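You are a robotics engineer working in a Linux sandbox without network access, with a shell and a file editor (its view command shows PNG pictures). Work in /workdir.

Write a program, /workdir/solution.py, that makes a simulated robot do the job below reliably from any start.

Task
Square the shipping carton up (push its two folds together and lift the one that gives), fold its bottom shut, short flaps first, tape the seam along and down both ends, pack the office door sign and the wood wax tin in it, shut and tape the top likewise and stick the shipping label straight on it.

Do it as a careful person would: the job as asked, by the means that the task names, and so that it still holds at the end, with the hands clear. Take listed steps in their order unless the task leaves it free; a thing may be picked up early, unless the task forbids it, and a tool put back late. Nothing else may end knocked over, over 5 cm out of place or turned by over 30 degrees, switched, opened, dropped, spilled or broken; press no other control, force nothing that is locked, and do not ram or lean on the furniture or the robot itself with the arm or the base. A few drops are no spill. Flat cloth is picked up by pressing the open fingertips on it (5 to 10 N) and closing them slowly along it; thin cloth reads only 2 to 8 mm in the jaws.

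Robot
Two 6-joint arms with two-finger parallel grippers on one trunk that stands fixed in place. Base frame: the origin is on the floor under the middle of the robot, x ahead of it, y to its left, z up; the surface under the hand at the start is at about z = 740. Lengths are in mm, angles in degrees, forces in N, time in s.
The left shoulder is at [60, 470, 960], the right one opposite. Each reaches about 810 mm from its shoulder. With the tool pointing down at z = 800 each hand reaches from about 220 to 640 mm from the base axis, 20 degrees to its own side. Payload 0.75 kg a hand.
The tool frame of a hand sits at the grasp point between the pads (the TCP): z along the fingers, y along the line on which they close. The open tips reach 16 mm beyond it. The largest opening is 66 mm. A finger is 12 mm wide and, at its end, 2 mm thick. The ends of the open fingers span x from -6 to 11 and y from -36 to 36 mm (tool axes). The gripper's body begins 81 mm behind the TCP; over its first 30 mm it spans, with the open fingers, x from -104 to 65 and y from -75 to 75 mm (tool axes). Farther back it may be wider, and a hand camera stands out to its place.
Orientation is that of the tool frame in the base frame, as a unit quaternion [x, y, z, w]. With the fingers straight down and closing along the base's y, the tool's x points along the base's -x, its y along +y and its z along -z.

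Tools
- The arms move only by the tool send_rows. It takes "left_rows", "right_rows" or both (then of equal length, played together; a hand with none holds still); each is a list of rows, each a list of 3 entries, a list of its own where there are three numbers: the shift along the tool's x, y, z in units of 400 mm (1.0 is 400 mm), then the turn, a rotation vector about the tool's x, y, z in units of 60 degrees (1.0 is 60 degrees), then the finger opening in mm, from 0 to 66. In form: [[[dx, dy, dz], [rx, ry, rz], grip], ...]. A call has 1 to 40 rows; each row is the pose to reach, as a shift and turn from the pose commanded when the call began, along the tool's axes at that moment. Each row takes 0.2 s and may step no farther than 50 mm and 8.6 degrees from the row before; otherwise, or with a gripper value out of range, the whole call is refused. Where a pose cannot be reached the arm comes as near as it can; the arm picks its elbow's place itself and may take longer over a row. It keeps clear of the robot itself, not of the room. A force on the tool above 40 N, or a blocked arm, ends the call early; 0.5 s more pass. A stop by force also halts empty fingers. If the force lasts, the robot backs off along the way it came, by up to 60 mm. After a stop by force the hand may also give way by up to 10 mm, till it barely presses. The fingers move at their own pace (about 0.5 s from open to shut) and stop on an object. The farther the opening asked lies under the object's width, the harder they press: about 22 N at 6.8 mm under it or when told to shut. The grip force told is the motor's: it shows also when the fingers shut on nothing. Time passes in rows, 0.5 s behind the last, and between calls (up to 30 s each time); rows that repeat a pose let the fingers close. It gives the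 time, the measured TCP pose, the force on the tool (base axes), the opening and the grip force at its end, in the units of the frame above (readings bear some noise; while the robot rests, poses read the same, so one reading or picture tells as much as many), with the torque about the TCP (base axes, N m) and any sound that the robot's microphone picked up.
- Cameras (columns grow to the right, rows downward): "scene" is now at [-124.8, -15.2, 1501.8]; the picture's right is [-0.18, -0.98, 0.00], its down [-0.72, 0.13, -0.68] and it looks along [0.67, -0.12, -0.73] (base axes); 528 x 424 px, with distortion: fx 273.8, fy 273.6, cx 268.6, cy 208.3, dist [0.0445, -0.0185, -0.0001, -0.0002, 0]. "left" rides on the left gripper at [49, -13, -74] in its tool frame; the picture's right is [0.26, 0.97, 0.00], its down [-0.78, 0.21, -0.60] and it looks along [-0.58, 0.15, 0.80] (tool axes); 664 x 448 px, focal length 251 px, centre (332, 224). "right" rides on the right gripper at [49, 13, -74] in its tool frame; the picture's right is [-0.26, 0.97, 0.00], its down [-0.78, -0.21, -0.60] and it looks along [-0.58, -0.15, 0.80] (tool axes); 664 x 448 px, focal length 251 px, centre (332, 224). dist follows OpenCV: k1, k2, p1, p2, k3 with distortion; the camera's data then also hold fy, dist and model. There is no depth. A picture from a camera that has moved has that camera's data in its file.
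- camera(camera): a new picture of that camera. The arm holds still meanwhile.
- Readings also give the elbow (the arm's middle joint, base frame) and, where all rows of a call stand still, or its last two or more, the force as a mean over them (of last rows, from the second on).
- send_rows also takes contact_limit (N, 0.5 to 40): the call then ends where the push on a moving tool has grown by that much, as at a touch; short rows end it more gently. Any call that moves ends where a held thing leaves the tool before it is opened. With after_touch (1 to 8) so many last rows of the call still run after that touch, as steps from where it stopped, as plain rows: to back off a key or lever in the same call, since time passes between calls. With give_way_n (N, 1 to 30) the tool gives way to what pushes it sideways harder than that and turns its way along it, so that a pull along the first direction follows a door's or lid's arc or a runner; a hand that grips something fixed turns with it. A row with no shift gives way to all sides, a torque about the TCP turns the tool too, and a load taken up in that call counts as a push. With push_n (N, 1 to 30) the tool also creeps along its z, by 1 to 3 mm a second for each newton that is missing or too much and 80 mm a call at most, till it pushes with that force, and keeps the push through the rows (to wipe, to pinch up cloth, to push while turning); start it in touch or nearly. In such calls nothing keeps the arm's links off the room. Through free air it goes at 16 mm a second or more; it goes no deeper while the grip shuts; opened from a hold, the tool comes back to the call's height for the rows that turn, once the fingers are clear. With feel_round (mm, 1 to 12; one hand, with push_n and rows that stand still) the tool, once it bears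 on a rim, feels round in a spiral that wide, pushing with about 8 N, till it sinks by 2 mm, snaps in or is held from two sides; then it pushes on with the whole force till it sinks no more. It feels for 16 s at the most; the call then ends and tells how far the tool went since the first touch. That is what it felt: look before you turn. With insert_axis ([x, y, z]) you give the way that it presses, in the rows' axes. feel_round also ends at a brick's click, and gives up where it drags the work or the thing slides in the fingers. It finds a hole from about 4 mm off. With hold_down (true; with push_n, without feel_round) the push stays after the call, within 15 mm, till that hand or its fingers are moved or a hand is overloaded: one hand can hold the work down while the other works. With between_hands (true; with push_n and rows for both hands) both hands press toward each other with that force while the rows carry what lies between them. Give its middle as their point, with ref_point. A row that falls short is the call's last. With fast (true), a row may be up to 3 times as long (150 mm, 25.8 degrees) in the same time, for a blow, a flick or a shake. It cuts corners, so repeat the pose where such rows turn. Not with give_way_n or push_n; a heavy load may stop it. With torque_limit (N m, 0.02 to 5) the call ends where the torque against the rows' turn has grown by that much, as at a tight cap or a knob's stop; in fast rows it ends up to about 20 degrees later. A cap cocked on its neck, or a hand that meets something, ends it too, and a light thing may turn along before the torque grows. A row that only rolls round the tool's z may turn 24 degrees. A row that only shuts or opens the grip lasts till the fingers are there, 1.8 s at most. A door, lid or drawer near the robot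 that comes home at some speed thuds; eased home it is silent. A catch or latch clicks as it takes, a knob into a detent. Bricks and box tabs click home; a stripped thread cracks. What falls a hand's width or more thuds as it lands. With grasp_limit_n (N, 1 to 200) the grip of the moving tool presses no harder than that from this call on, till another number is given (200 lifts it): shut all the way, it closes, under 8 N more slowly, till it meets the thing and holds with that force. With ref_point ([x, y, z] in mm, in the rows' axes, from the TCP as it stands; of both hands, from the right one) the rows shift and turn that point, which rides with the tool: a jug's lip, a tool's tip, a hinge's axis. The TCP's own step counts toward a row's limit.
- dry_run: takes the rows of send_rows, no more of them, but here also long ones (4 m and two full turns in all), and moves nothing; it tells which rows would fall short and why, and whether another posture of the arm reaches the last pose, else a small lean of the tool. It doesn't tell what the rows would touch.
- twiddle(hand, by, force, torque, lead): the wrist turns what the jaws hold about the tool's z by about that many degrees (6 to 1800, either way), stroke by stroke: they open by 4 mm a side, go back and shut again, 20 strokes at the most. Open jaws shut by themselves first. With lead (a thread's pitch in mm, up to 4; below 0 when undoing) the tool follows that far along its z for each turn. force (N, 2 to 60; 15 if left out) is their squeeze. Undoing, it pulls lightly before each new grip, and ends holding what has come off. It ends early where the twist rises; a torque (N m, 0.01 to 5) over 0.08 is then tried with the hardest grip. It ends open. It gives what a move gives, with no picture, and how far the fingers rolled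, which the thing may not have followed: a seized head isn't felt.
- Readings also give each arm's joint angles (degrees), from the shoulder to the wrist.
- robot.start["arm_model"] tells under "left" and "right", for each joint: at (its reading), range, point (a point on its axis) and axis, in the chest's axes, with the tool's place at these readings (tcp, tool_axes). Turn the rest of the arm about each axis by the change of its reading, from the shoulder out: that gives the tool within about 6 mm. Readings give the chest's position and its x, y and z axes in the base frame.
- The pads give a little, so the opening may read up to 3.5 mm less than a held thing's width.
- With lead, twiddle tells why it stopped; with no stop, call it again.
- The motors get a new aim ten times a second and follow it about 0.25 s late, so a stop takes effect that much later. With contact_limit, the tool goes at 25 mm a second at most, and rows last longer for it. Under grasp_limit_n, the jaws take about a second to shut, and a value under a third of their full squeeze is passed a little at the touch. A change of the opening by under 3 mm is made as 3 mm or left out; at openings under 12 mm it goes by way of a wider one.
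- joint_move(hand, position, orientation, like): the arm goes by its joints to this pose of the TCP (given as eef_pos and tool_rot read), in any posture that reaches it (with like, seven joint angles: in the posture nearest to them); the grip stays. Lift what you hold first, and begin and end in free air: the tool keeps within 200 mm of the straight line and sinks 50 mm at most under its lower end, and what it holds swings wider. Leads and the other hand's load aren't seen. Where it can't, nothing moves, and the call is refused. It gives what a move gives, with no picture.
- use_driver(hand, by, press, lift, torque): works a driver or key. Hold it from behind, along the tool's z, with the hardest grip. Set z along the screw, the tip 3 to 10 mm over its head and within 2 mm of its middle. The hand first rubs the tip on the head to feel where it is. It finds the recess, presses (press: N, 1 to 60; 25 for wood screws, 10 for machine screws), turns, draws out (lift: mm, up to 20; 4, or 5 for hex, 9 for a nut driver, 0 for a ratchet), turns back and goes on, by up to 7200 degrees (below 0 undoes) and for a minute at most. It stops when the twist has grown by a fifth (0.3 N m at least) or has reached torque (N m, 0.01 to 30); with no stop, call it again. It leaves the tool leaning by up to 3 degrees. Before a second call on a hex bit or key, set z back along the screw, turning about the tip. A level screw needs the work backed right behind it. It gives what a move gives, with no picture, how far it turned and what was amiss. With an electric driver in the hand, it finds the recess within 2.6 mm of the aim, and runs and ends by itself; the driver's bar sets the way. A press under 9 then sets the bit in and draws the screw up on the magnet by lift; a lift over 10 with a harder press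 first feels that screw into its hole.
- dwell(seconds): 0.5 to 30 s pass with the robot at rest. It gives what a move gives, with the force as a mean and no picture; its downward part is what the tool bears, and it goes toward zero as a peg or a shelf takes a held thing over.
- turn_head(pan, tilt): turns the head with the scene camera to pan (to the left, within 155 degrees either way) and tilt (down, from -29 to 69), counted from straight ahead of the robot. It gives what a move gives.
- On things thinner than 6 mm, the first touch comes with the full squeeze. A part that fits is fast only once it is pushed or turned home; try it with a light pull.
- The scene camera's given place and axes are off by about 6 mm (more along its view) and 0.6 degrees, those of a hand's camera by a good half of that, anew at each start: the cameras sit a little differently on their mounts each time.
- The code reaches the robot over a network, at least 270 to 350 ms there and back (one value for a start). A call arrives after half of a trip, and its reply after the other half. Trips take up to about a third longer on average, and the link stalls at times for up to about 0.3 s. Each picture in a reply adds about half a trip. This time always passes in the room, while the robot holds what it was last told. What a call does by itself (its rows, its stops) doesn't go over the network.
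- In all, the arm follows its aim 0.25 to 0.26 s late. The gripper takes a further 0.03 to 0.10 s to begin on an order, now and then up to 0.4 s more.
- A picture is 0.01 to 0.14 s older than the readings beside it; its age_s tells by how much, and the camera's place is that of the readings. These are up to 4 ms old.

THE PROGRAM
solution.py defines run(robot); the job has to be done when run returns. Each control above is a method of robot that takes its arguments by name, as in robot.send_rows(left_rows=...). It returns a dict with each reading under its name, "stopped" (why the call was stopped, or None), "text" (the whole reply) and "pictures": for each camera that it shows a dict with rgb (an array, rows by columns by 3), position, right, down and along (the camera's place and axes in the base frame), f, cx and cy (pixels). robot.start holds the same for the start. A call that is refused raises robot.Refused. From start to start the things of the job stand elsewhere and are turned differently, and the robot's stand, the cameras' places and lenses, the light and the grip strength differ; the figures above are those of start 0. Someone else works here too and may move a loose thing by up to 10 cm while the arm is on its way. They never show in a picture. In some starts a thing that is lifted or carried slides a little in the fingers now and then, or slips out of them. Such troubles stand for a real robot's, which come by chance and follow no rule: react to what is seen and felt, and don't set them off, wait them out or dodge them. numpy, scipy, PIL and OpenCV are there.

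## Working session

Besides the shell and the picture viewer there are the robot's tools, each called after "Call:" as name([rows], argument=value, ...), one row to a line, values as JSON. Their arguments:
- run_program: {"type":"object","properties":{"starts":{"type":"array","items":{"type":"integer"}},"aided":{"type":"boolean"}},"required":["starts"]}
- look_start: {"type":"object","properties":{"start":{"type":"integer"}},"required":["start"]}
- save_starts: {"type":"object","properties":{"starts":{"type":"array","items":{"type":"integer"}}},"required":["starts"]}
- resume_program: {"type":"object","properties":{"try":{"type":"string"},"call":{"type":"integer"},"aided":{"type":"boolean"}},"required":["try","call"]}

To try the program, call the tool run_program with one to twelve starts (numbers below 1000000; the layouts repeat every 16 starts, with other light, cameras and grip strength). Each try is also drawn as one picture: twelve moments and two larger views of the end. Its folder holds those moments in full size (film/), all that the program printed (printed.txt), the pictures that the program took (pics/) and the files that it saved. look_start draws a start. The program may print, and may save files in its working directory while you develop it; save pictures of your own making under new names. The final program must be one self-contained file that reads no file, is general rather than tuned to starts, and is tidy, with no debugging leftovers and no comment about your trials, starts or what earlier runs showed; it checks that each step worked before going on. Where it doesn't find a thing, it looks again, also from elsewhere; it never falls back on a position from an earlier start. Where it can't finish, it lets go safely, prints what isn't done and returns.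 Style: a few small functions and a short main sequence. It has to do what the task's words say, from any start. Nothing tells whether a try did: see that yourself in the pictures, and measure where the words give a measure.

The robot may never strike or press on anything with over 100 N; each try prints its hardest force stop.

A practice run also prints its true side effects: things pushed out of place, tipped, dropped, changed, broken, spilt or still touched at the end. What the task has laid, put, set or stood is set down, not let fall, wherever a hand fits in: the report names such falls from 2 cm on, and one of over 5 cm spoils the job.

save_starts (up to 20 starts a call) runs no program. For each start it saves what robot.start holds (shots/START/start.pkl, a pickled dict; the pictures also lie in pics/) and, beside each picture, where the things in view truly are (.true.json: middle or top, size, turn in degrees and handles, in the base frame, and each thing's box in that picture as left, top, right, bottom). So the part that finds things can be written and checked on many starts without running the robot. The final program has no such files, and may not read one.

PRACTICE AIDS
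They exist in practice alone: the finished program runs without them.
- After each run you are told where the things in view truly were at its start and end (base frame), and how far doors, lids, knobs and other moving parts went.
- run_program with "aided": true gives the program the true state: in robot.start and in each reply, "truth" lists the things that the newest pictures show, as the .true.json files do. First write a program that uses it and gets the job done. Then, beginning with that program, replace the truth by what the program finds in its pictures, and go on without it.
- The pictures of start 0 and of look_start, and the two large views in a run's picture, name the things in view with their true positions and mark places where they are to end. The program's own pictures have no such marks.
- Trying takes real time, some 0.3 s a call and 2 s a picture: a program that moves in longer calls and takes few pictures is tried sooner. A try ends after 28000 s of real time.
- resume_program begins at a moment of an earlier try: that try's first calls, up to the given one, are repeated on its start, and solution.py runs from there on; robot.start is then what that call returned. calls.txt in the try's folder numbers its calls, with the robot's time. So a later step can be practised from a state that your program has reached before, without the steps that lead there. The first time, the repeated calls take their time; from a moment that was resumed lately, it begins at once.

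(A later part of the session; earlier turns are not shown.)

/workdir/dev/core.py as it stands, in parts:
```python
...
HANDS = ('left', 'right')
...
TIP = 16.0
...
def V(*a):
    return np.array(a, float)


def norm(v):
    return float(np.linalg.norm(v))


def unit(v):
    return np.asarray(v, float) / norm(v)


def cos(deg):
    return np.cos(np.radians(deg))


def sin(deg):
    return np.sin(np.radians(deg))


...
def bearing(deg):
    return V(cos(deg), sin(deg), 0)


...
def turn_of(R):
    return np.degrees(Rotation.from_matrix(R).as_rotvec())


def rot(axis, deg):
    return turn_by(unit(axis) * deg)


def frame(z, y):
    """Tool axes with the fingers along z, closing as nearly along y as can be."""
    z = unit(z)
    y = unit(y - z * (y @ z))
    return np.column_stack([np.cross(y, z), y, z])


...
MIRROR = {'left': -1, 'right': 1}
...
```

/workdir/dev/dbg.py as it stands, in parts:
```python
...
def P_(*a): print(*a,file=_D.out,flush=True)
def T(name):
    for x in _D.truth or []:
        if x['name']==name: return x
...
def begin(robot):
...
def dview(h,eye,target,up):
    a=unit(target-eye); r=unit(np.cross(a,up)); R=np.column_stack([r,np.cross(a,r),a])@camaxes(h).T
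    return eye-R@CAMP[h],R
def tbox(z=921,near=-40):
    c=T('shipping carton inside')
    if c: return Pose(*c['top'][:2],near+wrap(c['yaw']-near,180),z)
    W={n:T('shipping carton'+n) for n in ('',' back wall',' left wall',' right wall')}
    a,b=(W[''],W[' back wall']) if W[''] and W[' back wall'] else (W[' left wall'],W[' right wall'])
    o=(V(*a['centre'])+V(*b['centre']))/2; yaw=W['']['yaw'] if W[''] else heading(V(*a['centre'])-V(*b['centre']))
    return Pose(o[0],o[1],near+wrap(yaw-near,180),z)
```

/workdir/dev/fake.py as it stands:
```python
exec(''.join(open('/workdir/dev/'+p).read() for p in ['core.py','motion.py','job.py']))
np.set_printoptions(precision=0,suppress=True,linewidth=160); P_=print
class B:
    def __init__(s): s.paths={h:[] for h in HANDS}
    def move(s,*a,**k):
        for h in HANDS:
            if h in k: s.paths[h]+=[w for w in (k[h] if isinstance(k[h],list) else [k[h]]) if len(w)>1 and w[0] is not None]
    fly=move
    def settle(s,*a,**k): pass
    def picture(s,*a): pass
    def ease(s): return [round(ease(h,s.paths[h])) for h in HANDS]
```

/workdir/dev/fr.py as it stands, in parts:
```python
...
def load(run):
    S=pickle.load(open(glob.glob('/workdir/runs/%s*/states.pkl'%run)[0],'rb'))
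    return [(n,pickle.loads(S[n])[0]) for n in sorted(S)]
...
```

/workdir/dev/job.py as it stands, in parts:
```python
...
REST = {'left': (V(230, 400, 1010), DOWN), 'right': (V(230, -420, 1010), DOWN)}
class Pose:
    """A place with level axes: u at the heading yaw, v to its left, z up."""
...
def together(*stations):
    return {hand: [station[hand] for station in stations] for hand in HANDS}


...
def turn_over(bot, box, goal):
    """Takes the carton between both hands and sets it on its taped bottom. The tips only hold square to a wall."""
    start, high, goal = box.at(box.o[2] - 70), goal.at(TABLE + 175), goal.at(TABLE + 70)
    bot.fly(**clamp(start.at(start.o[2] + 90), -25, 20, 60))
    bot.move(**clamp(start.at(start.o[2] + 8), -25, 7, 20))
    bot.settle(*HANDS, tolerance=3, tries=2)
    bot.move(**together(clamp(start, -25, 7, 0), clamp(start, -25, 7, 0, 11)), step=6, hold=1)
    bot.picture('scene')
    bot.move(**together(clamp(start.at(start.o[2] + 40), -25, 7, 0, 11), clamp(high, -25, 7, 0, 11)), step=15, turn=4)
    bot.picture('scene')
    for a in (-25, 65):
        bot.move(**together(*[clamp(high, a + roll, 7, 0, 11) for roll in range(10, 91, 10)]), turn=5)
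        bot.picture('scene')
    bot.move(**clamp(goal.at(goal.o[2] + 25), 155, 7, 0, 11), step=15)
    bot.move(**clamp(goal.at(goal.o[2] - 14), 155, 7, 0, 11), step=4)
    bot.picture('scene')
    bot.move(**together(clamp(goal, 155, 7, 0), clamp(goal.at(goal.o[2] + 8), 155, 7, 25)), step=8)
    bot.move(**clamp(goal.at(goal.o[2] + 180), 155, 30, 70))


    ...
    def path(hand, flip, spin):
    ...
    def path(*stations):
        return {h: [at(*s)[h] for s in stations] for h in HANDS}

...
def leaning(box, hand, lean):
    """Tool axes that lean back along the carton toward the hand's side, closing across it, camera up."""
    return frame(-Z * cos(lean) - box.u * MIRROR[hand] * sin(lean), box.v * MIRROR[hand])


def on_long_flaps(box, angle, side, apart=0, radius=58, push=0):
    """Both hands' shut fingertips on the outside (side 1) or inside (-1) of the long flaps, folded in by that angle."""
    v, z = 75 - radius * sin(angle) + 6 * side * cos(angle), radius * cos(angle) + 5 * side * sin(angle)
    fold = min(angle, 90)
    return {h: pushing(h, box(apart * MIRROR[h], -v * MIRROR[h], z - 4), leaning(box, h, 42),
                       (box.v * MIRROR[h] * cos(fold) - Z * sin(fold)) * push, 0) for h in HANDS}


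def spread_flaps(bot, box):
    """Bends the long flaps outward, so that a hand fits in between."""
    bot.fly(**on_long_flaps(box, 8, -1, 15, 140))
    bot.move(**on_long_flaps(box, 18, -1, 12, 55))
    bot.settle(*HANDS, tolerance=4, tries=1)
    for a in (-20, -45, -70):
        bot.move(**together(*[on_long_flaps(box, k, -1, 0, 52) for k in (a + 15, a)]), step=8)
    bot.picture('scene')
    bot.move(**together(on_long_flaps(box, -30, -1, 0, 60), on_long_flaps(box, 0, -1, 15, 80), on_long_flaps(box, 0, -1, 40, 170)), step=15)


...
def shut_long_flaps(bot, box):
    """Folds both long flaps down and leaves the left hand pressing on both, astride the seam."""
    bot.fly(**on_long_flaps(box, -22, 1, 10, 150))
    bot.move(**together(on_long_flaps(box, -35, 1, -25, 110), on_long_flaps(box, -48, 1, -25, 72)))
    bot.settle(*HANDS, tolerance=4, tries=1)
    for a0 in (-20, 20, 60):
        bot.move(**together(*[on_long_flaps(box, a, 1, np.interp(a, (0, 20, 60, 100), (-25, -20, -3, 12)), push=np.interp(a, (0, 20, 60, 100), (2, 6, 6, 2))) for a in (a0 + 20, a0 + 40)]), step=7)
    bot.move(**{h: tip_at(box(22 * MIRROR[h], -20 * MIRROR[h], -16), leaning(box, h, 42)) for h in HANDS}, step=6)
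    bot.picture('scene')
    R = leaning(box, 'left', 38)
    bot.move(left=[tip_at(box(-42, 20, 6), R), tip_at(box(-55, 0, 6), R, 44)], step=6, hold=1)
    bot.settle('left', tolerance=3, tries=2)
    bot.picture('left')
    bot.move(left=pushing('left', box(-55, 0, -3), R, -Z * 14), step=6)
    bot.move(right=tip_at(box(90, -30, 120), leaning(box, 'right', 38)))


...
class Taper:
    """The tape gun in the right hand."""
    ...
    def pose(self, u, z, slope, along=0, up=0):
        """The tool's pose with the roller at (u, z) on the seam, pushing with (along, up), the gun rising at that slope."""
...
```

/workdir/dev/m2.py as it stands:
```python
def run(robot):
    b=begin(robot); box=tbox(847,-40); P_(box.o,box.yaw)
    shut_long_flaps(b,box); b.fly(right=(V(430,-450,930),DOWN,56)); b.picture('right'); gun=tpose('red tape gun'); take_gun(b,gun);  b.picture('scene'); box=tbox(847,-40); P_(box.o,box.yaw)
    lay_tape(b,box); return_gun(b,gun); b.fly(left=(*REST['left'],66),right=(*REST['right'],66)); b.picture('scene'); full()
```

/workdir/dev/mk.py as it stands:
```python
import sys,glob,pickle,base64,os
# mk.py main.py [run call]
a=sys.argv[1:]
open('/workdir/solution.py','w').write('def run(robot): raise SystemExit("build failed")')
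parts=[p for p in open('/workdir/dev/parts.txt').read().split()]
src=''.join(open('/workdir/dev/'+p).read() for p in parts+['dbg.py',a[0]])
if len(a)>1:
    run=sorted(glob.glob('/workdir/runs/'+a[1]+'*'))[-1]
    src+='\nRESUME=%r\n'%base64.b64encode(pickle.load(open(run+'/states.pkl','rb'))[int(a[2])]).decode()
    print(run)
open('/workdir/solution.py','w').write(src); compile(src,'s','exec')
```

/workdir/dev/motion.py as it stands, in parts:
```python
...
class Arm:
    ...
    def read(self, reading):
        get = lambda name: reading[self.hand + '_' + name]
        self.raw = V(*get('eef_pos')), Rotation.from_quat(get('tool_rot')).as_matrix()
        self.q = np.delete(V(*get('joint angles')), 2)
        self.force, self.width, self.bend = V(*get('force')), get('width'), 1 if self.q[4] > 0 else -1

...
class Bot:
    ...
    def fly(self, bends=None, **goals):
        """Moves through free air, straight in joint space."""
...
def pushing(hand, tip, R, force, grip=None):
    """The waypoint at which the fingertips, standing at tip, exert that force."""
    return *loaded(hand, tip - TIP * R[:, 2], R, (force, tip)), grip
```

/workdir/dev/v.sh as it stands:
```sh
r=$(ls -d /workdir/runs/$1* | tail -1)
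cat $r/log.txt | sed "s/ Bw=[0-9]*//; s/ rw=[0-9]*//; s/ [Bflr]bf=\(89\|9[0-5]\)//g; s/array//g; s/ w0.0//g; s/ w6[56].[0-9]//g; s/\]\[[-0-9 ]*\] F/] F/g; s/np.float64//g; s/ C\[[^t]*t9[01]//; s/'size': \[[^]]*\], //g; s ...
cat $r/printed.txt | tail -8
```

```bash
cd /workdir; python3 - <<'E'
s=open('dev/job.py').read()
a=s.index('def on_long_flaps'); b=s.index('def spread_flaps')
s=s[:a]+'''def on_long_flaps(box, angle, side, radius=58, push=0):
    """Both hands' shut fingertips on the outside (side 1) or inside (-1) of the long flaps, folded in by that angle."""
    v, z = 75 - radius * sin(angle) + 6 * side * cos(angle), radius * cos(angle) + 5 * side * sin(angle)
    lean, apart = (np.interp(v, (20, 35, 65), values) for values in ((42, 35, 25), (12, 0, -10)))
    force = (box.v * cos(min(angle, 90)), Z * sin(min(angle, 90)))
    return {h: pushing(h, box(apart * MIRROR[h], -v * MIRROR[h], z - 4), leaning(box, h, lean),
                       (force[0] * MIRROR[h] - force[1]) * push * side, 0) for h in HANDS}


'''+s[b:]
a=s.index("    bot.fly(**on_long_flaps(box, -22"); b=s.index("    bot.picture('scene')\n    R = leaning(box, 'left', 38)")
s=s[:a]+'''    bot.fly(**on_long_flaps(box, -22, 1, 150))
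    bot.move(**together(on_long_flaps(box, -35, 1, 110), on_long_flaps(box, -48, 1, 72)))
    bot.settle(*HANDS, tolerance=4, tries=1)
    for st in (((-20, 2), (0, 4)), ((20, 6),), ((40, 6),), ((60, 6),), ((80, 4), (102, 0))):
        bot.move(**together(*[on_long_flaps(box, a, 1, push=push) for a, push in st]), step=7)
'''+s[b:]
s=s.replace('''    bot.fly(**on_long_flaps(box, 8, -1, 15, 140))
    bot.move(**on_long_flaps(box, 18, -1, 12, 55))''','''    bot.fly(**on_long_flaps(box, 8, -1, 140))
    bot.move(**on_long_flaps(box, 18, -1, 55))''').replace("on_long_flaps(box, k, -1, 0, 52)","on_long_flaps(box, k, -1, 52, 4)").replace("on_long_flaps(box, -30, -1, 0, 60), on_long_flaps(box, 0, -1, 15, 80), on_long_flaps(box, 0, -1, 40, 170)","on_long_flaps(box, -30, -1, 60), on_long_flaps(box, 0, -1, 80), on_long_flaps(box, 0, -1, 170)")
open('dev/job.py','w').write(s)
E
cat > /tmp/reg.py <<'E'
exec(open('/workdir/dev/fake.py').read())
def tape_ease(box,pitch):
    g=Taper.__new__(Taper); g.box=box; g.bias=np.zeros(3); g.axes,g.point=rot(Y,-pitch)@frame(-Z,-Y),V(-43.4,-17,0)
    st=[(200,60,100),(155,-48,135),(122,-48,135,-7),(122,-4,130,-7),(120,30,118,-7),(104,12,100,0,-7),(40,12,80,0,-7),(-40,12,70,0,-7),(-100,12,55,0,-7),(-150,12,42,0,-7),(-122,-55,28,7),(-150,-55,28),(-175,-45,40),(-170,10,55),(-120,70,70)]
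    P=[g.pose(*s) for s in st]
    return ease('right',P),int(np.argmin([ease('right',[p]) for p in P]))
def left_ease(box):
    R = frame(-Z + bearing(box.yaw - 65), -bearing(box.yaw + 25))
    P=[on_long_flaps(box,a,1,r)['left'] for a,r in((-22,150),(-48,72),(20,58),(60,58),(100,58))]+[pushing('left', box(-55, 0, -3), leaning(box,'left',38), -Z * 14),pushing('left',box(0,54,-3),R,-Z*14)]
    return ease('left',P),int(np.argmin([ease('left',[p]) for p in P]))
if __name__=='__main__':
  for z in (847,921):
    for yaw in (-30,-40,-50,-60,-70):
        print(z,yaw)
        for x in (330,370,410):
            print('  ',x,' '.join('%3d:%-2d/%3d:%d |'%(*min(tape_ease(Pose(x,y,yaw,z),p) for p in (36,50)),*left_ease(Pose(x,y,yaw,z))) for y in (-20,-50,-80,-110,-140,-170)))
E
python3 /tmp/reg.py; python3 dev/mk.py m2.py 056 356
```

```text
847 -30
   330   8:1 /-50:0 |   8:6 /-50:0 |   8:6 /-50:0 |   8:6 /-50:0 |  10:6 /-50:2 |  13:6 /-50:2 |
   370 -10:1 /-50:0 |  -8:1 /-50:0 |  -5:1 /-50:0 |  -4:1 /-50:2 |  -4:1 /-50:2 |  -4:1 / -4:2 |
   410 -16:1 /-50:0 | -11:1 /-50:0 |  -8:1 /-50:0 |  -5:1 /-50:0 |  -3:1 / -3:2 | -24:1 /-14:2 |
847 -40
   330 -10:11/-50:0 |  -7:11/-50:0 |   6:11/-50:0 |   8:6 /-50:0 |   7:6 /-50:0 |   7:6 / -2:0 |
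   370  -7:11/-50:0 |  -3:11/-50:0 |   9:6 /-50:0 |   7:6 /-50:0 |   7:6 /-50:0 |   8:6 /-12:0 |
   410  -6:11/-50:0 |  -2:11/-50:0 |   5:1 /-50:0 |   5:1 /-50:0 |   5:1 /-12:0 |   3:1 /-23:0 |
847 -50
   330 -38:11/-50:1 | -23:11/-50:1 |  -9:11/-50:0 |  -8:11/-50:0 |   5:11/-50:0 |  13:6 /-11:0 |
   370 -36:11/-50:2 | -22:11/-50:0 |  -7:11/-50:1 |  -5:11/-50:0 |   7:11/-11:0 |   9:6 /-22:0 |
   410 -13:11/-50:2 | -21:11/-50:2 |  -7:11/ -2:2 |  -3:11/-12:0 |   9:11/-23:0 |   7:6 /-33:0 |
847 -60
   330 -42:11/-50:4 | -28:11/-50:3 | -34:11/-50:2 | -20:11/-50:2 |  -5:11/-11:0 |  -5:11/-22:0 |
   370 -23:11/  0:4 | -27:11/ -3:5 | -34:11/-50:5 | -19:11/-11:0 |  -5:11/-22:0 |  -4:11/-33:0 |
   410 -26:11/  3:6 | -27:11/ -5:0 | -35:11/-14:0 | -20:11/-24:0 |  -6:11/-35:0 |  -4:11/-45:0 |
847 -70
   330 -42:11/  3:4 | -28:11/  4:4 | -37:11/ -3:6 | -43:11/-12:0 | -28:11/-23:0 | -14:11/-34:0 |
   370 -44:11/  2:6 | -30:11/ -4:6 | -38:11/-14:6 | -23:11/-24:6 | -30:11/-35:6 | -15:11/-46:6 |
   410 -48:11/ -8:6 | -34:11/-18:6 | -40:11/-27:6 | -25:11/-37:6 | -32:11/-47:6 | -18:11/-58:6 |
921 -30
   330  -2:0 /-50:0 |   1:0 /-50:0 |   5:0 /-50:0 |   8:0 /-50:0 |   9:1 /-50:0 |   9:1 /-10:2 |
   370 -17:0 /-50:0 | -13:0 /-50:0 | -10:1 /-50:0 |  -7:1 /-50:0 |  -5:1 / -8:0 |  -3:1 /-19:0 |
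   410 -33:1 /-50:0 | -29:1 /-50:0 | -26:1 /-50:0 | -23:1 / -8:0 | -21:1 /-18:0 | -20:1 /-29:0 |
921 -40
   330 -21:11/-50:0 |  -7:11/-50:0 |   3:11/-50:0 |  17:11/-50:0 |  22:6 / -5:0 |  22:6 /-17:0 |
   370 -18:11/-50:0 |  -4:11/-50:0 |   7:11/-50:0 |  13:0 / -5:0 |  14:0 /-15:0 |  15:0 /-26:0 |
   410 -10:11/-50:0 |  -7:0 /-50:0 |  -4:0 / -7:0 |  -2:0 /-16:0 |   0:0 /-27:0 |  -2:1 /-37:0 |
921 -50
   330 -25:11/-50:1 | -34:11/-50:1 | -20:11/-50:0 |  -6:11/ -4:0 |   2:11/-15:0 |  17:11/-26:0 |
   370 -23:11/-50:2 |  -9:11/-50:0 | -18:11/ -5:1 |  -4:11/-15:0 |   5:11/-25:0 |  20:11/-36:0 |
   410 -22:11/-50:2 |  -8:11/ -8:0 | -18:11/-17:0 |  -4:11/-27:0 |   7:11/-37:0 |  20:0 /-47:0 |
921 -60
   330 -35:11/-50:4 | -37:11/-50:3 | -22:11/ -4:2 | -30:11/-15:0 | -16:11/-25:0 |  -2:11/-36:0 |
   370 -36:11/  0:5 | -36:11/ -7:0 | -22:11/-16:0 | -30:11/-26:0 | -16:11/-36:0 |  -2:11/-47:0 |
   410 -39:11/-11:0 | -25:11/-20:0 | -22:11/-29:0 | -31:11/-38:0 | -17:11/-48:0 |  -3:11/-58:0 |
921 -70
   330 -34:11/  2:0 | -41:11/ -6:0 | -27:11/-16:0 | -32:11/-26:0 | -39:11/-37:0 | -25:11/-48:0 |
   370 -36:11/-10:0 | -43:11/-19:0 | -29:11/-28:0 | -32:11/-38:0 | -18:11/-48:0 | -26:11/-59:0 |
   410 -38:11/-23:0 | -25:11/-32:0 | -33:11/-41:0 | -34:11/-51:0 | -20:11/-61:0 | -28:11/-71:0 |
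/workdir/runs/056_start9
```

Call:
resume_program(try="056_start9", call=356, aided=true)

```text
start 9: the program ran to its end; ended at 947 s after 68 calls; force stops 0; side effects: none; picture: runs/058_start9/film.png
truly, at the start (base frame, mm): shipping carton middle [415.0, -100.0, 742.0], turned -73.0 degrees; office door sign middle [335.0, 72.0, 752.0], turned 10.0 degrees; shipping carton inside top [373.0, -113.0, 818.0], turned -73.0 degrees; wood wax tin middle [390.0, 204.0, 753.0], turned 66.0 degrees; shipping label middle [545.0, 128.0, 815.0], turned -69.0 degrees; shipping carton left bottom flap middle [324.0, -92.0, 748.0], turned to 0.0 degrees (shut 90.0, open 0.0); shipping carton front bottom flap middle [330.0, -126.0, 742.0], turned to 0.0 degrees (shut 90.0, open 0.0); shipping carton left wall middle [405.0, -67.0, 748.0], turned to 2.0 degrees (shut 90.0, open 0.0); shipping carton back bottom flap middle [374.0, -270.0, 751.0], turned to 0.0 degrees (shut 90.0, open 0.0); shipping carton back wall middle [459.0, -244.0, 751.0], turned to 178.0 degrees (shut 90.0, open 0.0); shipping carton left top flap middle [486.0, -42.0, 748.0], turned to 0.0 degrees (shut 90.0, open 0.0); shipping carton front top flap middle [500.0, -74.0, 742.0], turned to 0.0 degrees (shut 90.0, open 0.0); shipping carton back top flap middle [544.0, -218.0, 751.0], turned to 0.0 degrees (shut 90.0, open 0.0); label feeder middle [569.0, 138.0, 777.0], turned -69.0 degrees; red tape gun middle [476.0, -457.0, 769.0], turned 11.0 degrees
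truly, at the end (base frame, mm): shipping carton middle [308.0, -132.0, 792.0], turned 142.0 degrees; wood wax tin middle [440.0, 142.0, 753.0], turned 62.0 degrees; shipping label middle [546.0, 127.0, 815.0], turned -68.0 degrees; shipping carton front top flap middle [332.0, -102.0, 843.0], turned to 90.3 degrees (shut 90.0, open 0.0); red tape gun middle [504.0, -442.0, 769.0], turned 8.0 degrees; shipping carton left top flap middle [411.0, -116.0, 838.0], turned to 92.1 degrees (shut 90.0, open 0.0); shipping carton front bottom flap middle [332.0, -102.0, 742.0], turned to 90.0 degrees (shut 90.0, open 0.0); shipping carton right top flap middle [296.0, -23.0, 839.0], turned to 90.3 degrees (shut 90.0, open 0.0); shipping carton left bottom flap middle [411.0, -116.0, 745.0], turned to 89.7 degrees (shut 90.0, open 0.0); shipping carton back top flap middle [376.0, -38.0, 843.0], turned to 90.3 degrees (shut 90.0, open 0.0)
truly, parts that move: shipping carton left bottom flap turns from 90 (shut) to 0 (open) degrees: 0 at the start, 0 to 89.7 on the way, 89.7 at the end; shipping carton front bottom flap turns from 90 (shut) to 0 (open) degrees: 0 at the start, 0 to 90 on the way, 90 at the end; shipping carton left wall turns from 90 (shut) to 0 (open) degrees: 2 at the start, 2 to 88 on the way, 88 at the end; shipping carton back bottom flap turns from 90 (shut) to 0 (open) degrees: 0 at the start, 0 to 90 on the way, 90 at the end; shipping carton back wall turns from 90 (shut) to 0 (open) degrees: 178 at the start, 92 to 178 on the way, 92 at the end; shipping carton left top flap turns from 90 (shut) to 0 (open) degrees: 0 at the start, 0 to 92.3 on the way, 92.1 at the end; shipping carton front top flap turns from 90 (shut) to 0 (open) degrees: 0 at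 the start, -12.2 to 90.4 on the way, 90.3 at the end; shipping carton back top flap turns from 90 (shut) to 0 (open) degrees: 0 at the start, -22 to 90.4 on the way, 90.3 at the end
```

```bash
cd /workdir; dev/v.sh 058 170 | grep -v "^      {" | sed 's/ [Bflr]tf=\(89\|9[0-5]\)//g'; CX=360 CY=-90 CZ=860 ZM=.45 python3 dev/show.py 058 - 4 .6
```

```text
[354. -83. 847.] -42.0
#357 778s L[446  17 982] e[ -2   1 -13] F[-1  2  1] R[ 264 -184  985] e[  4  -2 -10] F[3 1 0]  Btf=-22 ftf=-12
#358 780s L[447  18 896] e[ 2  4 -6] F[1 0 0] R[ 264 -182  900] e[ 1 -3 -2] F[0 0 1]  Btf=-22 ftf=-12
#359 781s L[443  15 895] e[-2  1 -7] F[ 0  0 -1] R[ 261 -181  899] e[-2 -1 -3] F[-2 -2  1]  Btf=-22 ftf=-12
#360 784s L[404 -27 909] e[ 9  9 -7] F[-1  6  0] R[ 297 -143  911] e[-4 -4 -7] F[-4 -5  0]  Btf=10 ftf=8
#361 786s L[391 -38 904] e[18 14 -6] F[2 7 0] R[ 309 -128  908] e[-7 -3 -7] F[-6 -6  1]  Btf=25 ftf=21
#362 788s L[381 -47 894] e[22  9 -3] F[ 7 -2  5] R[ 322 -116  900] e[-11   3  -3] F[-7 -4  6]  Btf=41 ftf=39
#363 789s L[365 -49 875] e[17  6 -3] F[ 5 -1  4] R[ 341 -114  882] e[-7  1 -2] F[-5 -4  6]  Btf=62 ftf=64
#364 792s L[361 -51 855] e[13  5  7] F[2 2 7] R[ 349 -109  859] e[-11   2  11] F[-10 -12  22]  Btf=85
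#366 795s L[325 -33 861] e[19  7 -5] F[ 7 -2  3] w44.8  Btf=77
#367 796s L[311 -38 861] e[ 5  2 -5] F[3 0 2] w44.5  Btf=81
#368 798s L[304 -42 865] e[-1 -3 -1] F[ 4 -3  0] w44.5  Btf=78
#370 800s L[294 -40 851] e[ -7 -13  22] F[3 0 9] w44.1 
#371 802s R[ 404 -170  962] e[ -4   2 -18] F[ 0  1 -2] 
#372 806s R[ 428 -449  919] e[ -2   1 -11] F[ 4  1 -1] w55.9 
#374 810s R[ 451 -440  876] e[ -4   1 -12] F[ 3  1 -1] w55.9 
#375 814s R[ 455 -466  861] e[ -4   1 -12] F[ 2  0 -2] w55.9 
#376 816s R[ 457 -467  793] e[-3  0 -5] F[0 0 1] w55.9 
#377 817s R[ 457 -468  793] e[-3 -1 -5] F[ 1  0 -1] w55.9 
#378 818s R[ 458 -467  794] e[-1  0 -4] F[ 2  1 -1] w55.9 
#379 819s R[ 460 -467  799] e[1 0 1] F[ 3  1 -2] w55.9 
#380 821s R[ 462 -468  772] e[ 2 -1  9] F[ 0 -1  1] w55.9 
#381 823s R[ 461 -468  771] e[ 2 -1  8] F[-1 -1  3] w22.0 
#382 828s R[ 464 -466 1030] e[  4   1 -13] F[ 0  0 -6] w21.7 
[356.5 -74.  847. ] -39.0
#384 833s R[ 519 -368 1046] e[ -2  -5 -20] F[-3  0 -6] w22.0 
#385 838s R[ 563 -258 1072] e[  2  -7 -23] F[-5 -1 -6] w22.0 
#386 840s R[ 566 -247 1074] e[  3  -7 -23] F[-5 -1 -5] w22.0 
#388 843s R[ 593 -271  894] e[ -6  -3 -22] F[-6 -1 -3] w22.0 
    roller [150.5  -4.6 -56.2] [ 39.2 -42.3   1.2]
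   ! heard: rip
#390 846s R[ 574 -252  889] e[ 10 -27 -30] F[ 8 -4 -5] w22.0 
    roller [119.2  -0.6 -53.3] [ 39.  -42.    0.7]
   ! heard: snap, rip, rip
#391 850s R[ 567 -241  947] e[ 11 -23 -33] F[ 8 -3 -7] w22.4 
    roller [114.4   2.   -7. ] [ 39.2 -41.6   0.9]
   ! heard: rip
#392 852s R[ 537 -206  998] e[  6  -6 -28] F[ 5  1 -6] w22.0 
    roller [90.5  7.  18.6] [ 40.6 -42.8   0.4]
#393 855s R[ 492 -185 1026] e[  4   0 -10] F[4 2 4] w22.4 
    roller [105.5  -3.9   4.8] [ 42.  -45.5  -0. ]
   ! heard: rip, rip, rip, rip
#394 860s R[ 399 -106 1041] e[10 -3 -6] F[3 2 3] w22.8 
    roller [49.7 -0.7  6.3] [ 40.5 -43.5   0.2]
#397 864s L[307  51 913] e[-18 -12   1] F[ 1 -4 -1] w44.1 
#398 871s L[343  56 882] e[-6  3 -9] F[-3  3  0] 
#399 878s L[361  30 873] e[ -6   3 -11] F[-4  3 -1] 
#400 882s L[387  -9 891] e[ -7   2 -13] F[-5  2  0] 
#401 883s L[392 -13 896] e[ -6   2 -13] F[-4  4  0] 
#402 884s L[396 -18 865] e[ 2  3 -7] F[0 0 1] 
#403 886s L[392 -20 864] e[-1  1 -8] F[0 0 0] 
#404 888s L[389 -16 848] e[ 3 -6 22] F[-3  8 17] 
   ! heard: rip, rip
#405 893s R[ 311  -37 1039] e[ 9 -6 -6] F[ 0 -4  2] w21.7 
    roller [-29.3  -3.8   6.5] [ 41.1 -41.7  -0.1]
   ! heard: rip, rip, rip, rip
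#406 897s R[ 230   34 1024] e[10 -4 -6] F[ 2 -4  2] w21.7 
    roller [-89.8  -0.6   5.7] [ 40.7 -40.8  -0.6]
#407 900s R[ 189   69 1003] e[11 -3 -6] F[ 1 -5  2] w21.7 
    roller [-108.8    2.1    4.4] [ 40.9 -40.8  -0.2]
#408 902s R[175  74 993] e[  4  -3 -15] F[ 0 -5 -3] w21.7 
    roller [-124.6   -5.2   -6.9] [ 41.5 -40.4  -0.3]
   ! heard: rip
#409 904s R[165  93 962] e[-14   2 -17] F[-3 -2 -3] w23.9 
    roller [-106.1    4.8   -1.1] [ 39.5 -44.6  -0.3]
   ! heard: rip, snap, rip
#410 906s R[162  93 907] e[-12   3 -13] F[-4  1 -2] w23.9 
    roller [-104.6    2.6  -50.4] [ 38.8 -43.7  -1.3]
   ! heard: snap
#413 913s R[ 246   25 1091] e[  5   4 -26] F[ 0  4 -4] w23.2 
#414 915s L[387 -15 917] e[ -2   2 -21] F[ 1  0 -2] 
#415 920s R[ 425 -178 1045] e[ -3   7 -26] F[ 2  5 -4] w22.0 
#416 926s R[ 470 -404 1026] e[  1  -1 -21] F[ 3  2 -4] w21.7 
#417 928s R[ 460 -467 1023] e[  0  -1 -20] F[ 5  0 -3] w21.7 
#418 930s R[ 454 -466  843] e[ -5   1 -10] F[ 0 -1 -3] w21.7 
#419 935s R[ 462 -467  772] e[3 0 7] F[-10   0  22] w21.7 
#420 936s R[ 455 -468  759] e[-4 -1 -6] F[-2  1  4] w55.9 
#421 939s R[ 452 -468  878] e[ -7  -2 -15] F[ 0  1 -2] w55.9 
#422 943s L[ 262  354 1014] e[ 0 -2 -4] F[ 2 -2  2] R[ 348 -408  950] e[ 1 -2 -8] F[ 2  0 -1] 
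#423 946s L[ 230  399 1007] e[ 0 -1 -3] F[ 1 -2  1] R[ 233 -420 1008] e[ 3  0 -2] F[2 1 0] 
/workdir/runs/058_start9 11
```

View /tmp/m.png

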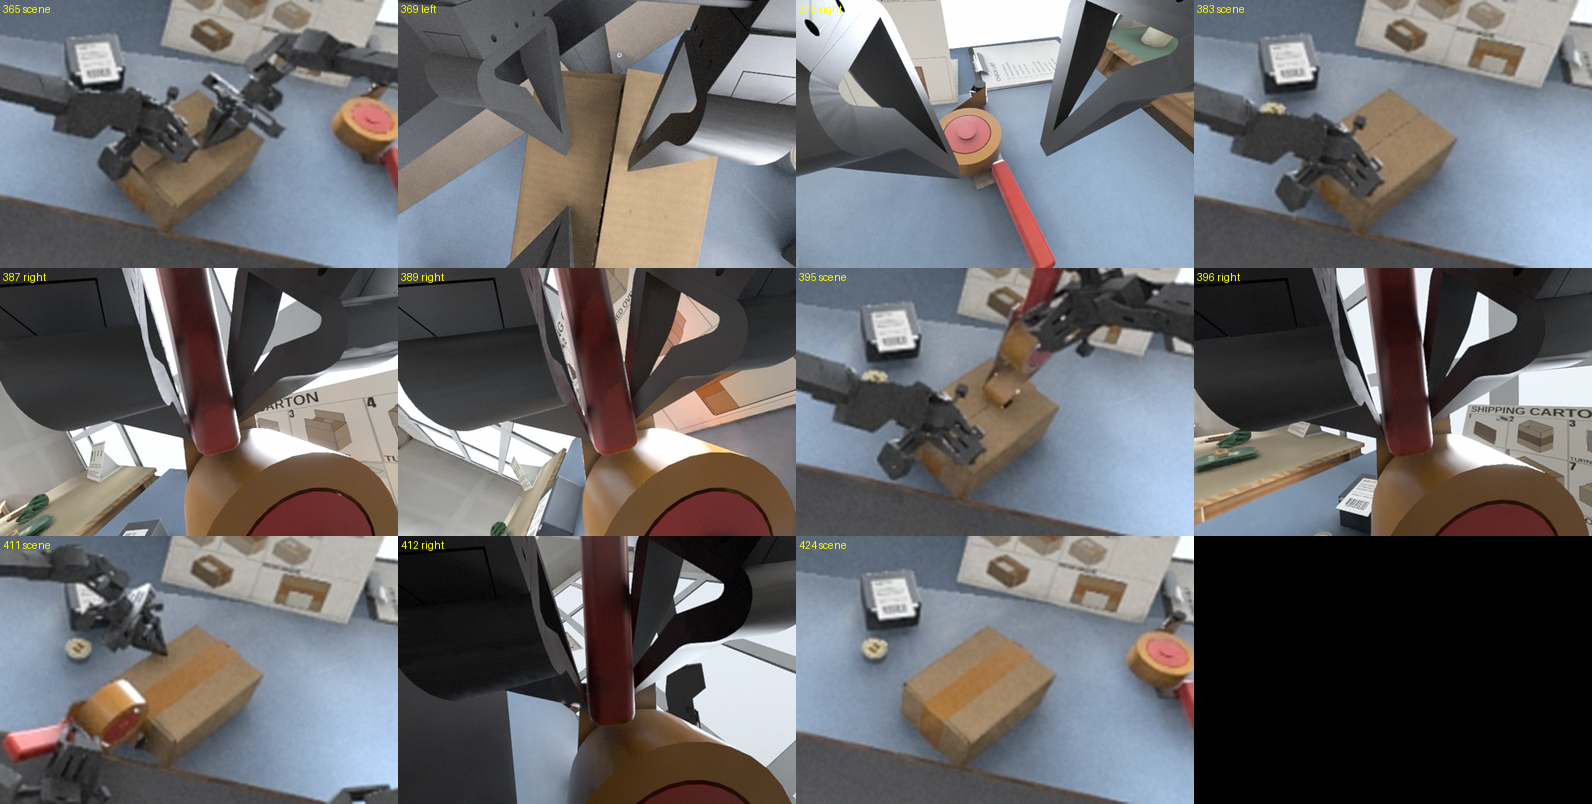

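View /workdir/runs/058_start9/film.png

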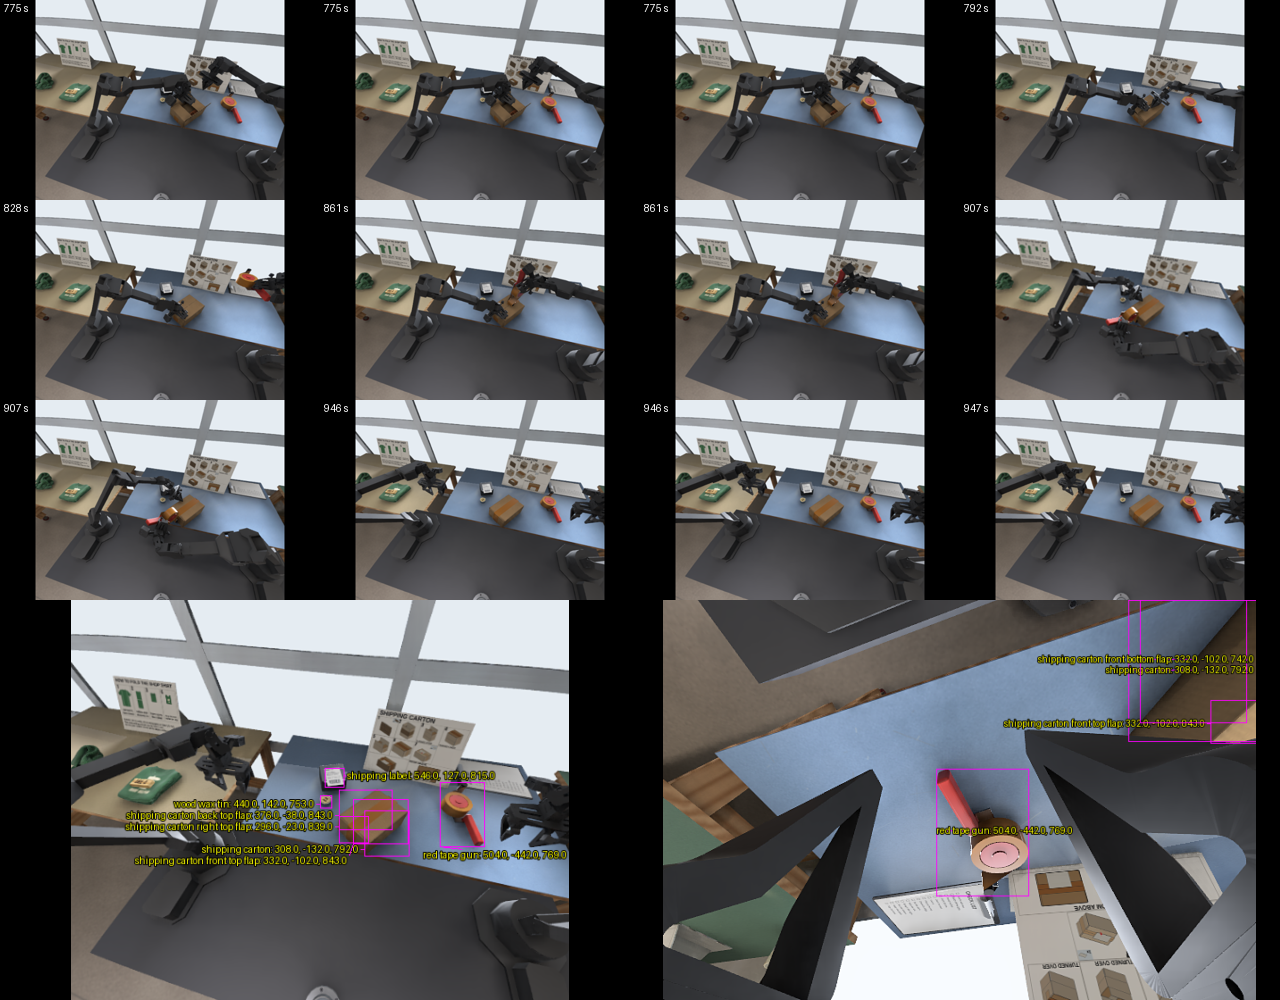

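```bash
cd /workdir; cat > dev/m2.py <<'E'
def look(b,h,eye,target):
    opts=[]
    for a in range(0,360,30):
        d=unit(target-eye); up=rot(d,a)@unit(np.cross(d,Y+X*.1)); p=dview(h,eye,target,up); opts.append((min(ease(h,[p]),20)+min(p[0][2]-TIP-780,0)+min((p[0]+p[1]@V(-104,0,-95))[2]-800,0)-norm(turn_of(p[1].T@b.arms[h].aim[1]))/30,p))
    e,p=max(opts,key=lambda o:o[0]); P_('look',e,p[0])
    if e>-3: b.fly(**{h:p}); b.picture(h)
def run(robot):
    b=begin(robot); box=tbox(847,-40); P_(box.o,box.yaw)
    f=Pose(546,127,-68+90,815)
    look(b,'right',box(270,0,90),box(110,0,-40)); b.move(right=(b.right.aim[0]+Z*100,))
    look(b,'right',V(590,-320,920),V(760,-330,800)); b.fly(right=REST['right'])
    look(b,'left',f(-150,0,150),f(-30,0,0)); look(b,'left',f(-180,60,60),f(-40,0,-10)); look(b,'left',f(-80,130,60),f(-40,0,-10))
    P_(T('shipping label'),T('label feeder'))
E
python3 dev/mk.py m2.py 058 424
```

```text
/workdir/runs/058_start9
```

Call:
resume_program(try="058_start9", call=424, aided=true)

```text
start 9: the program ran to its end; ended at 985 s after 14 calls; force stops 0; side effects: order label feed is still touched; picture: runs/059_start9/film.png
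truly, at the start (base frame, mm): shipping carton middle [415.0, -100.0, 742.0], turned -73.0 degrees; office door sign middle [335.0, 72.0, 752.0], turned 10.0 degrees; shipping carton inside top [373.0, -113.0, 818.0], turned -73.0 degrees; wood wax tin middle [390.0, 204.0, 753.0], turned 66.0 degrees; shipping label middle [545.0, 128.0, 815.0], turned -69.0 degrees; shipping carton left bottom flap middle [324.0, -92.0, 748.0], turned to 0.0 degrees (shut 90.0, open 0.0); shipping carton front bottom flap middle [330.0, -126.0, 742.0], turned to 0.0 degrees (shut 90.0, open 0.0); shipping carton left wall middle [405.0, -67.0, 748.0], turned to 2.0 degrees (shut 90.0, open 0.0); shipping carton back bottom flap middle [374.0, -270.0, 751.0], turned to 0.0 degrees (shut 90.0, open 0.0); shipping carton back wall middle [459.0, -244.0, 751.0], turned to 178.0 degrees (shut 90.0, open 0.0); shipping carton left top flap middle [486.0, -42.0, 748.0], turned to 0.0 degrees (shut 90.0, open 0.0); shipping carton front top flap middle [500.0, -74.0, 742.0], turned to 0.0 degrees (shut 90.0, open 0.0); shipping carton back top flap middle [544.0, -218.0, 751.0], turned to 0.0 degrees (shut 90.0, open 0.0); label feeder middle [569.0, 138.0, 777.0], turned -69.0 degrees; red tape gun middle [476.0, -457.0, 769.0], turned 11.0 degrees
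truly, at the end (base frame, mm): shipping carton middle [308.0, -132.0, 792.0], turned 142.0 degrees; wood wax tin middle [440.0, 142.0, 753.0], turned 62.0 degrees; shipping label middle [546.0, 127.0, 815.0], turned -68.0 degrees; label feeder middle [570.0, 137.0, 777.0], turned -68.0 degrees; shipping carton back wall middle [399.0, -8.0, 792.0], turned to 92.0 degrees (shut 90.0, open 0.0); shipping carton back top flap middle [375.0, -38.0, 843.0], turned to 90.3 degrees (shut 90.0, open 0.0); shipping carton back bottom flap middle [375.0, -38.0, 742.0], turned to 90.0 degrees (shut 90.0, open 0.0); shipping carton right top flap middle [296.0, -23.0, 839.0], turned to 90.2 degrees (shut 90.0, open 0.0); shipping carton right wall middle [266.0, 0.0, 792.0], turned to 88.0 degrees (shut 90.0, open 0.0); shipping carton front top flap middle [332.0, -102.0, 843.0], turned to 89.9 degrees (shut 90.0, open 0.0); shipping carton front bottom flap middle [332.0, -102.0, 742.0], turned to 90.0 degrees (shut 90.0, open 0.0); red tape gun middle [504.0, -444.0, 769.0], turned 8.0 degrees
truly, parts that move: shipping carton left bottom flap turns from 90 (shut) to 0 (open) degrees: 0 at the start, 0 to 89.7 on the way, 89.7 at the end; shipping carton front bottom flap turns from 90 (shut) to 0 (open) degrees: 0 at the start, 0 to 90 on the way, 90 at the end; shipping carton left wall turns from 90 (shut) to 0 (open) degrees: 2 at the start, 2 to 88 on the way, 88 at the end; shipping carton back bottom flap turns from 90 (shut) to 0 (open) degrees: 0 at the start, 0 to 90 on the way, 90 at the end; shipping carton back wall turns from 90 (shut) to 0 (open) degrees: 178 at the start, 92 to 178 on the way, 92 at the end; shipping carton left top flap turns from 90 (shut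) to 0 (open) degrees: 0 at the start, 0 to 92.3 on the way, 92.1 at the end; shipping carton front top flap turns from 90 (shut) to 0 (open) degrees: 0 at the start, -12.2 to 90.4 on the way, 89.9 at the end; shipping carton back top flap turns from 90 (shut) to 0 (open) degrees: 0 at the start, -22 to 90.4 on the way, 90.3 at the end
```

```bash
cd /workdir; dev/v.sh 059 370 | grep -v "^#"; python3 dev/show.py 059 - 3 .9
```

```text
[355. -71. 847.] -38.0
look 15.672121554680032 [ 514.2 -191.1  881.8]
look 16.695186882086393 [ 664.3 -321.   869.7]
look 19.5294054341787 [456.1  90.5 892.7]
look 18.66463279908852 [436.5 114.  834.2]
look 18.512927744560592 [471.4 156.2 830.8]
{'name': 'shipping label', 'centre': [546.0, 127.0, 815.0], 'yaw': -68.0, 'tilt': 0, 'foot_top_z': [814.0, 816.0]} {'name': 'label feeder', 'centre': [570.0, 137.0, 777.0], 'yaw': -68.0, 'tilt': 0, 'foot_top_z': [740.0, 815.0]}
/workdir/runs/059_start9 5
```

View /tmp/m.png

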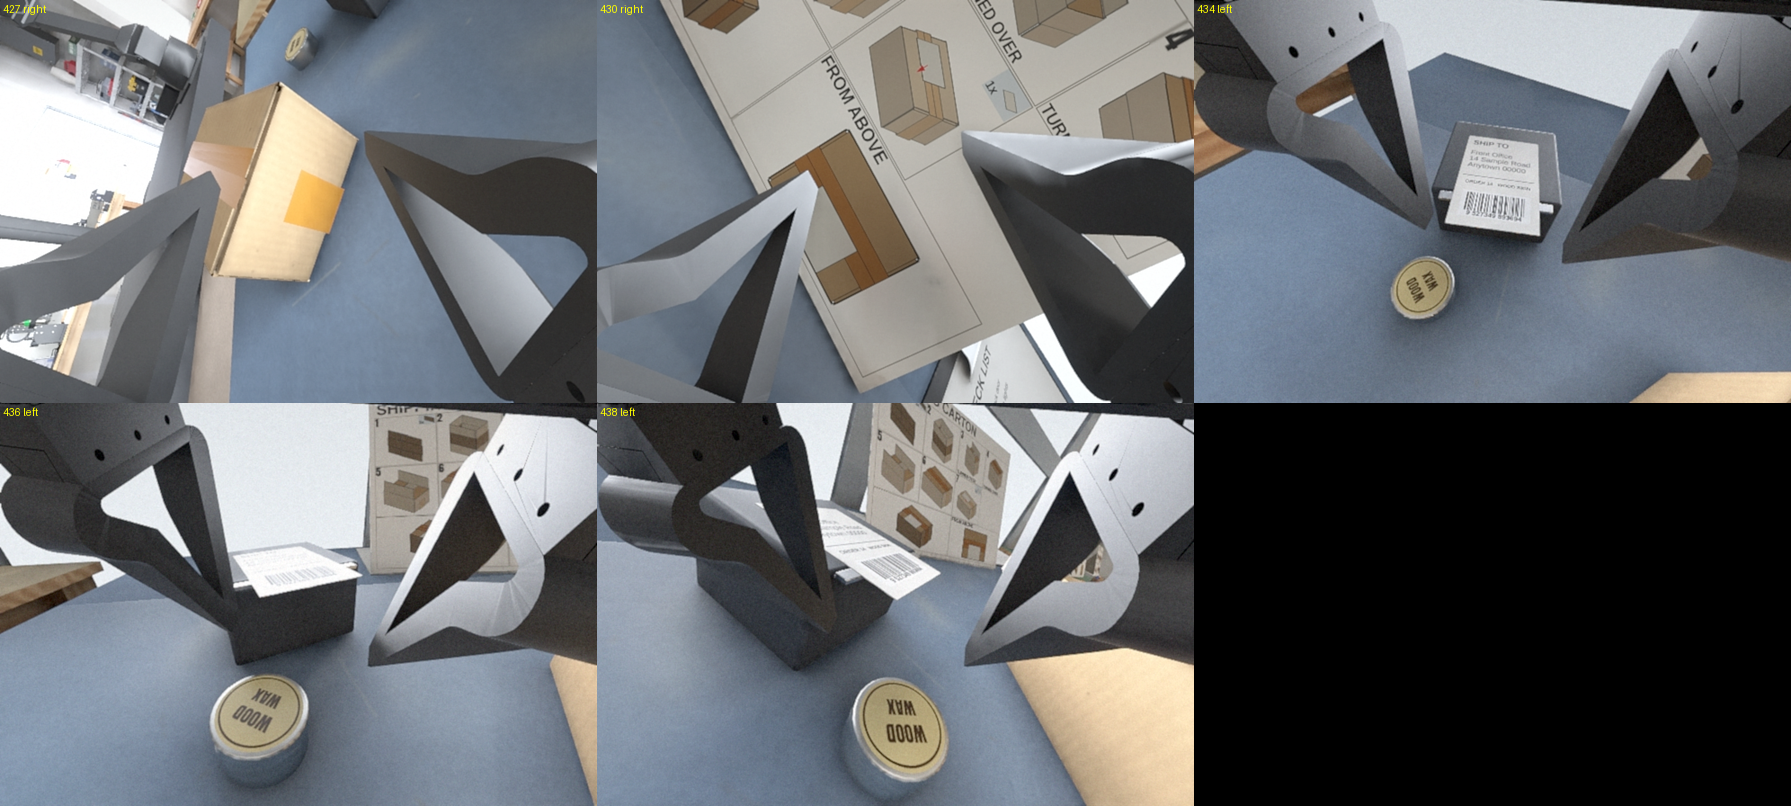

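```bash
cd /workdir; python3 - <<'E'
import pickle,sys,cv2,numpy as np
sys.path.insert(0,'dev'); from ov import *
ps=pickle.load(open('runs/059_start9/pics.pkl','rb'))
a=cv2.imread('runs/059_start9/p430_right.png'); 
if ps[1][2]['down'][2]>0: a=a[::-1,::-1]
M=cv2.getRotationMatrix2D((350,150),57,3.0); M[:,2]+=(450-350,400-150)
A=cv2.warpAffine(a,M,(900,700),flags=cv2.INTER_CUBIC)
b=cv2.imread('runs/059_start9/p427_right.png')
if ps[0][2]['down'][2]>0: b=b[::-1,::-1]
B=cv2.resize(b[70:330,190:420],None,fx=700/260,fy=700/260,interpolation=cv2.INTER_CUBIC)
cv2.imwrite('/tmp/m.png',np.hstack([A,B[:700]]))
E
dev/v.sh 044 150 | grep -A1 -B1 "heard" | head -50
```

```text
    roller(model) [119.8   0.8 -54. ] C_err [-1.7  0.6 -0.9] H_err [-1.5 -2.6  0.1] []
   ! heard: rip, rip
#185 371s R[ 555 -218 1025] e[ 15 -22 -37] F[ 5 -4 -7] w22.4  Bbf=88 Btf=3 fbf=86
--
    roller(model) [104.6   4.4  15.6] C_err [-1.5  2.  -0.5] H_err [-0.5 -5.3  0.3] []
   ! heard: rip
#187 376s R[ 472 -164 1104] e[ 1  3 -9] F[4 2 5] w22.4  Btf=3
    roller(model) [102.9  -2.9   5. ] C_err [ 1.6 -2.8 -0.9] H_err [0.5 3.  0.6] []
   ! heard: rip, rip, rip
#188 382s R[ 370  -91 1118] e[ 5 -1 -4] F[2 1 5] w22.0  Btf=3
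    roller(model) [46.4 -1.   8.4] C_err [ 0.2 -2.3  0.3] H_err [-1.1  2.   0.6] []
   ! heard: rip
#189 384s L[303  80 960] e[  1   1 -13] F[ 1 -3  0] 
--
left tip [ -4.6  54.4 -10.4]
   ! heard: rip, rip
#198 408s R[ 277  -29 1114] e[ 6 -4 -4] F[ 0 -4  3] w22.0  Btf=-2
    roller(model) [-31.6  -3.1   8.6] C_err [-1.7 -1.3  0.4] H_err [-1.3  0.3  0.6] []
   ! heard: rip, rip, rip, rip
#199 412s R[ 191   35 1096] e[ 6 -3 -6] F[ 1 -4  1] w22.0  Btf=-2
--
    roller(model) [-128.7   -5.3   -7.4] C_err [-0.4 -0.   0.9] H_err [-1.   0.8  1.1] []
   ! heard: rip
#202 418s R[ 125   88 1030] e[-18   3 -21] F[-2 -5 -6] w23.9  Btf=-3
    roller(model) [-110.     4.7   -2.2] C_err [ 3.2 -6.1  1.9] H_err [ 1.8  7.  -0.3] []
   ! heard: rip
#203 421s R[120  88 975] e[-17   2 -16] F[-4  1 -3] w23.6  Btf=-3
```

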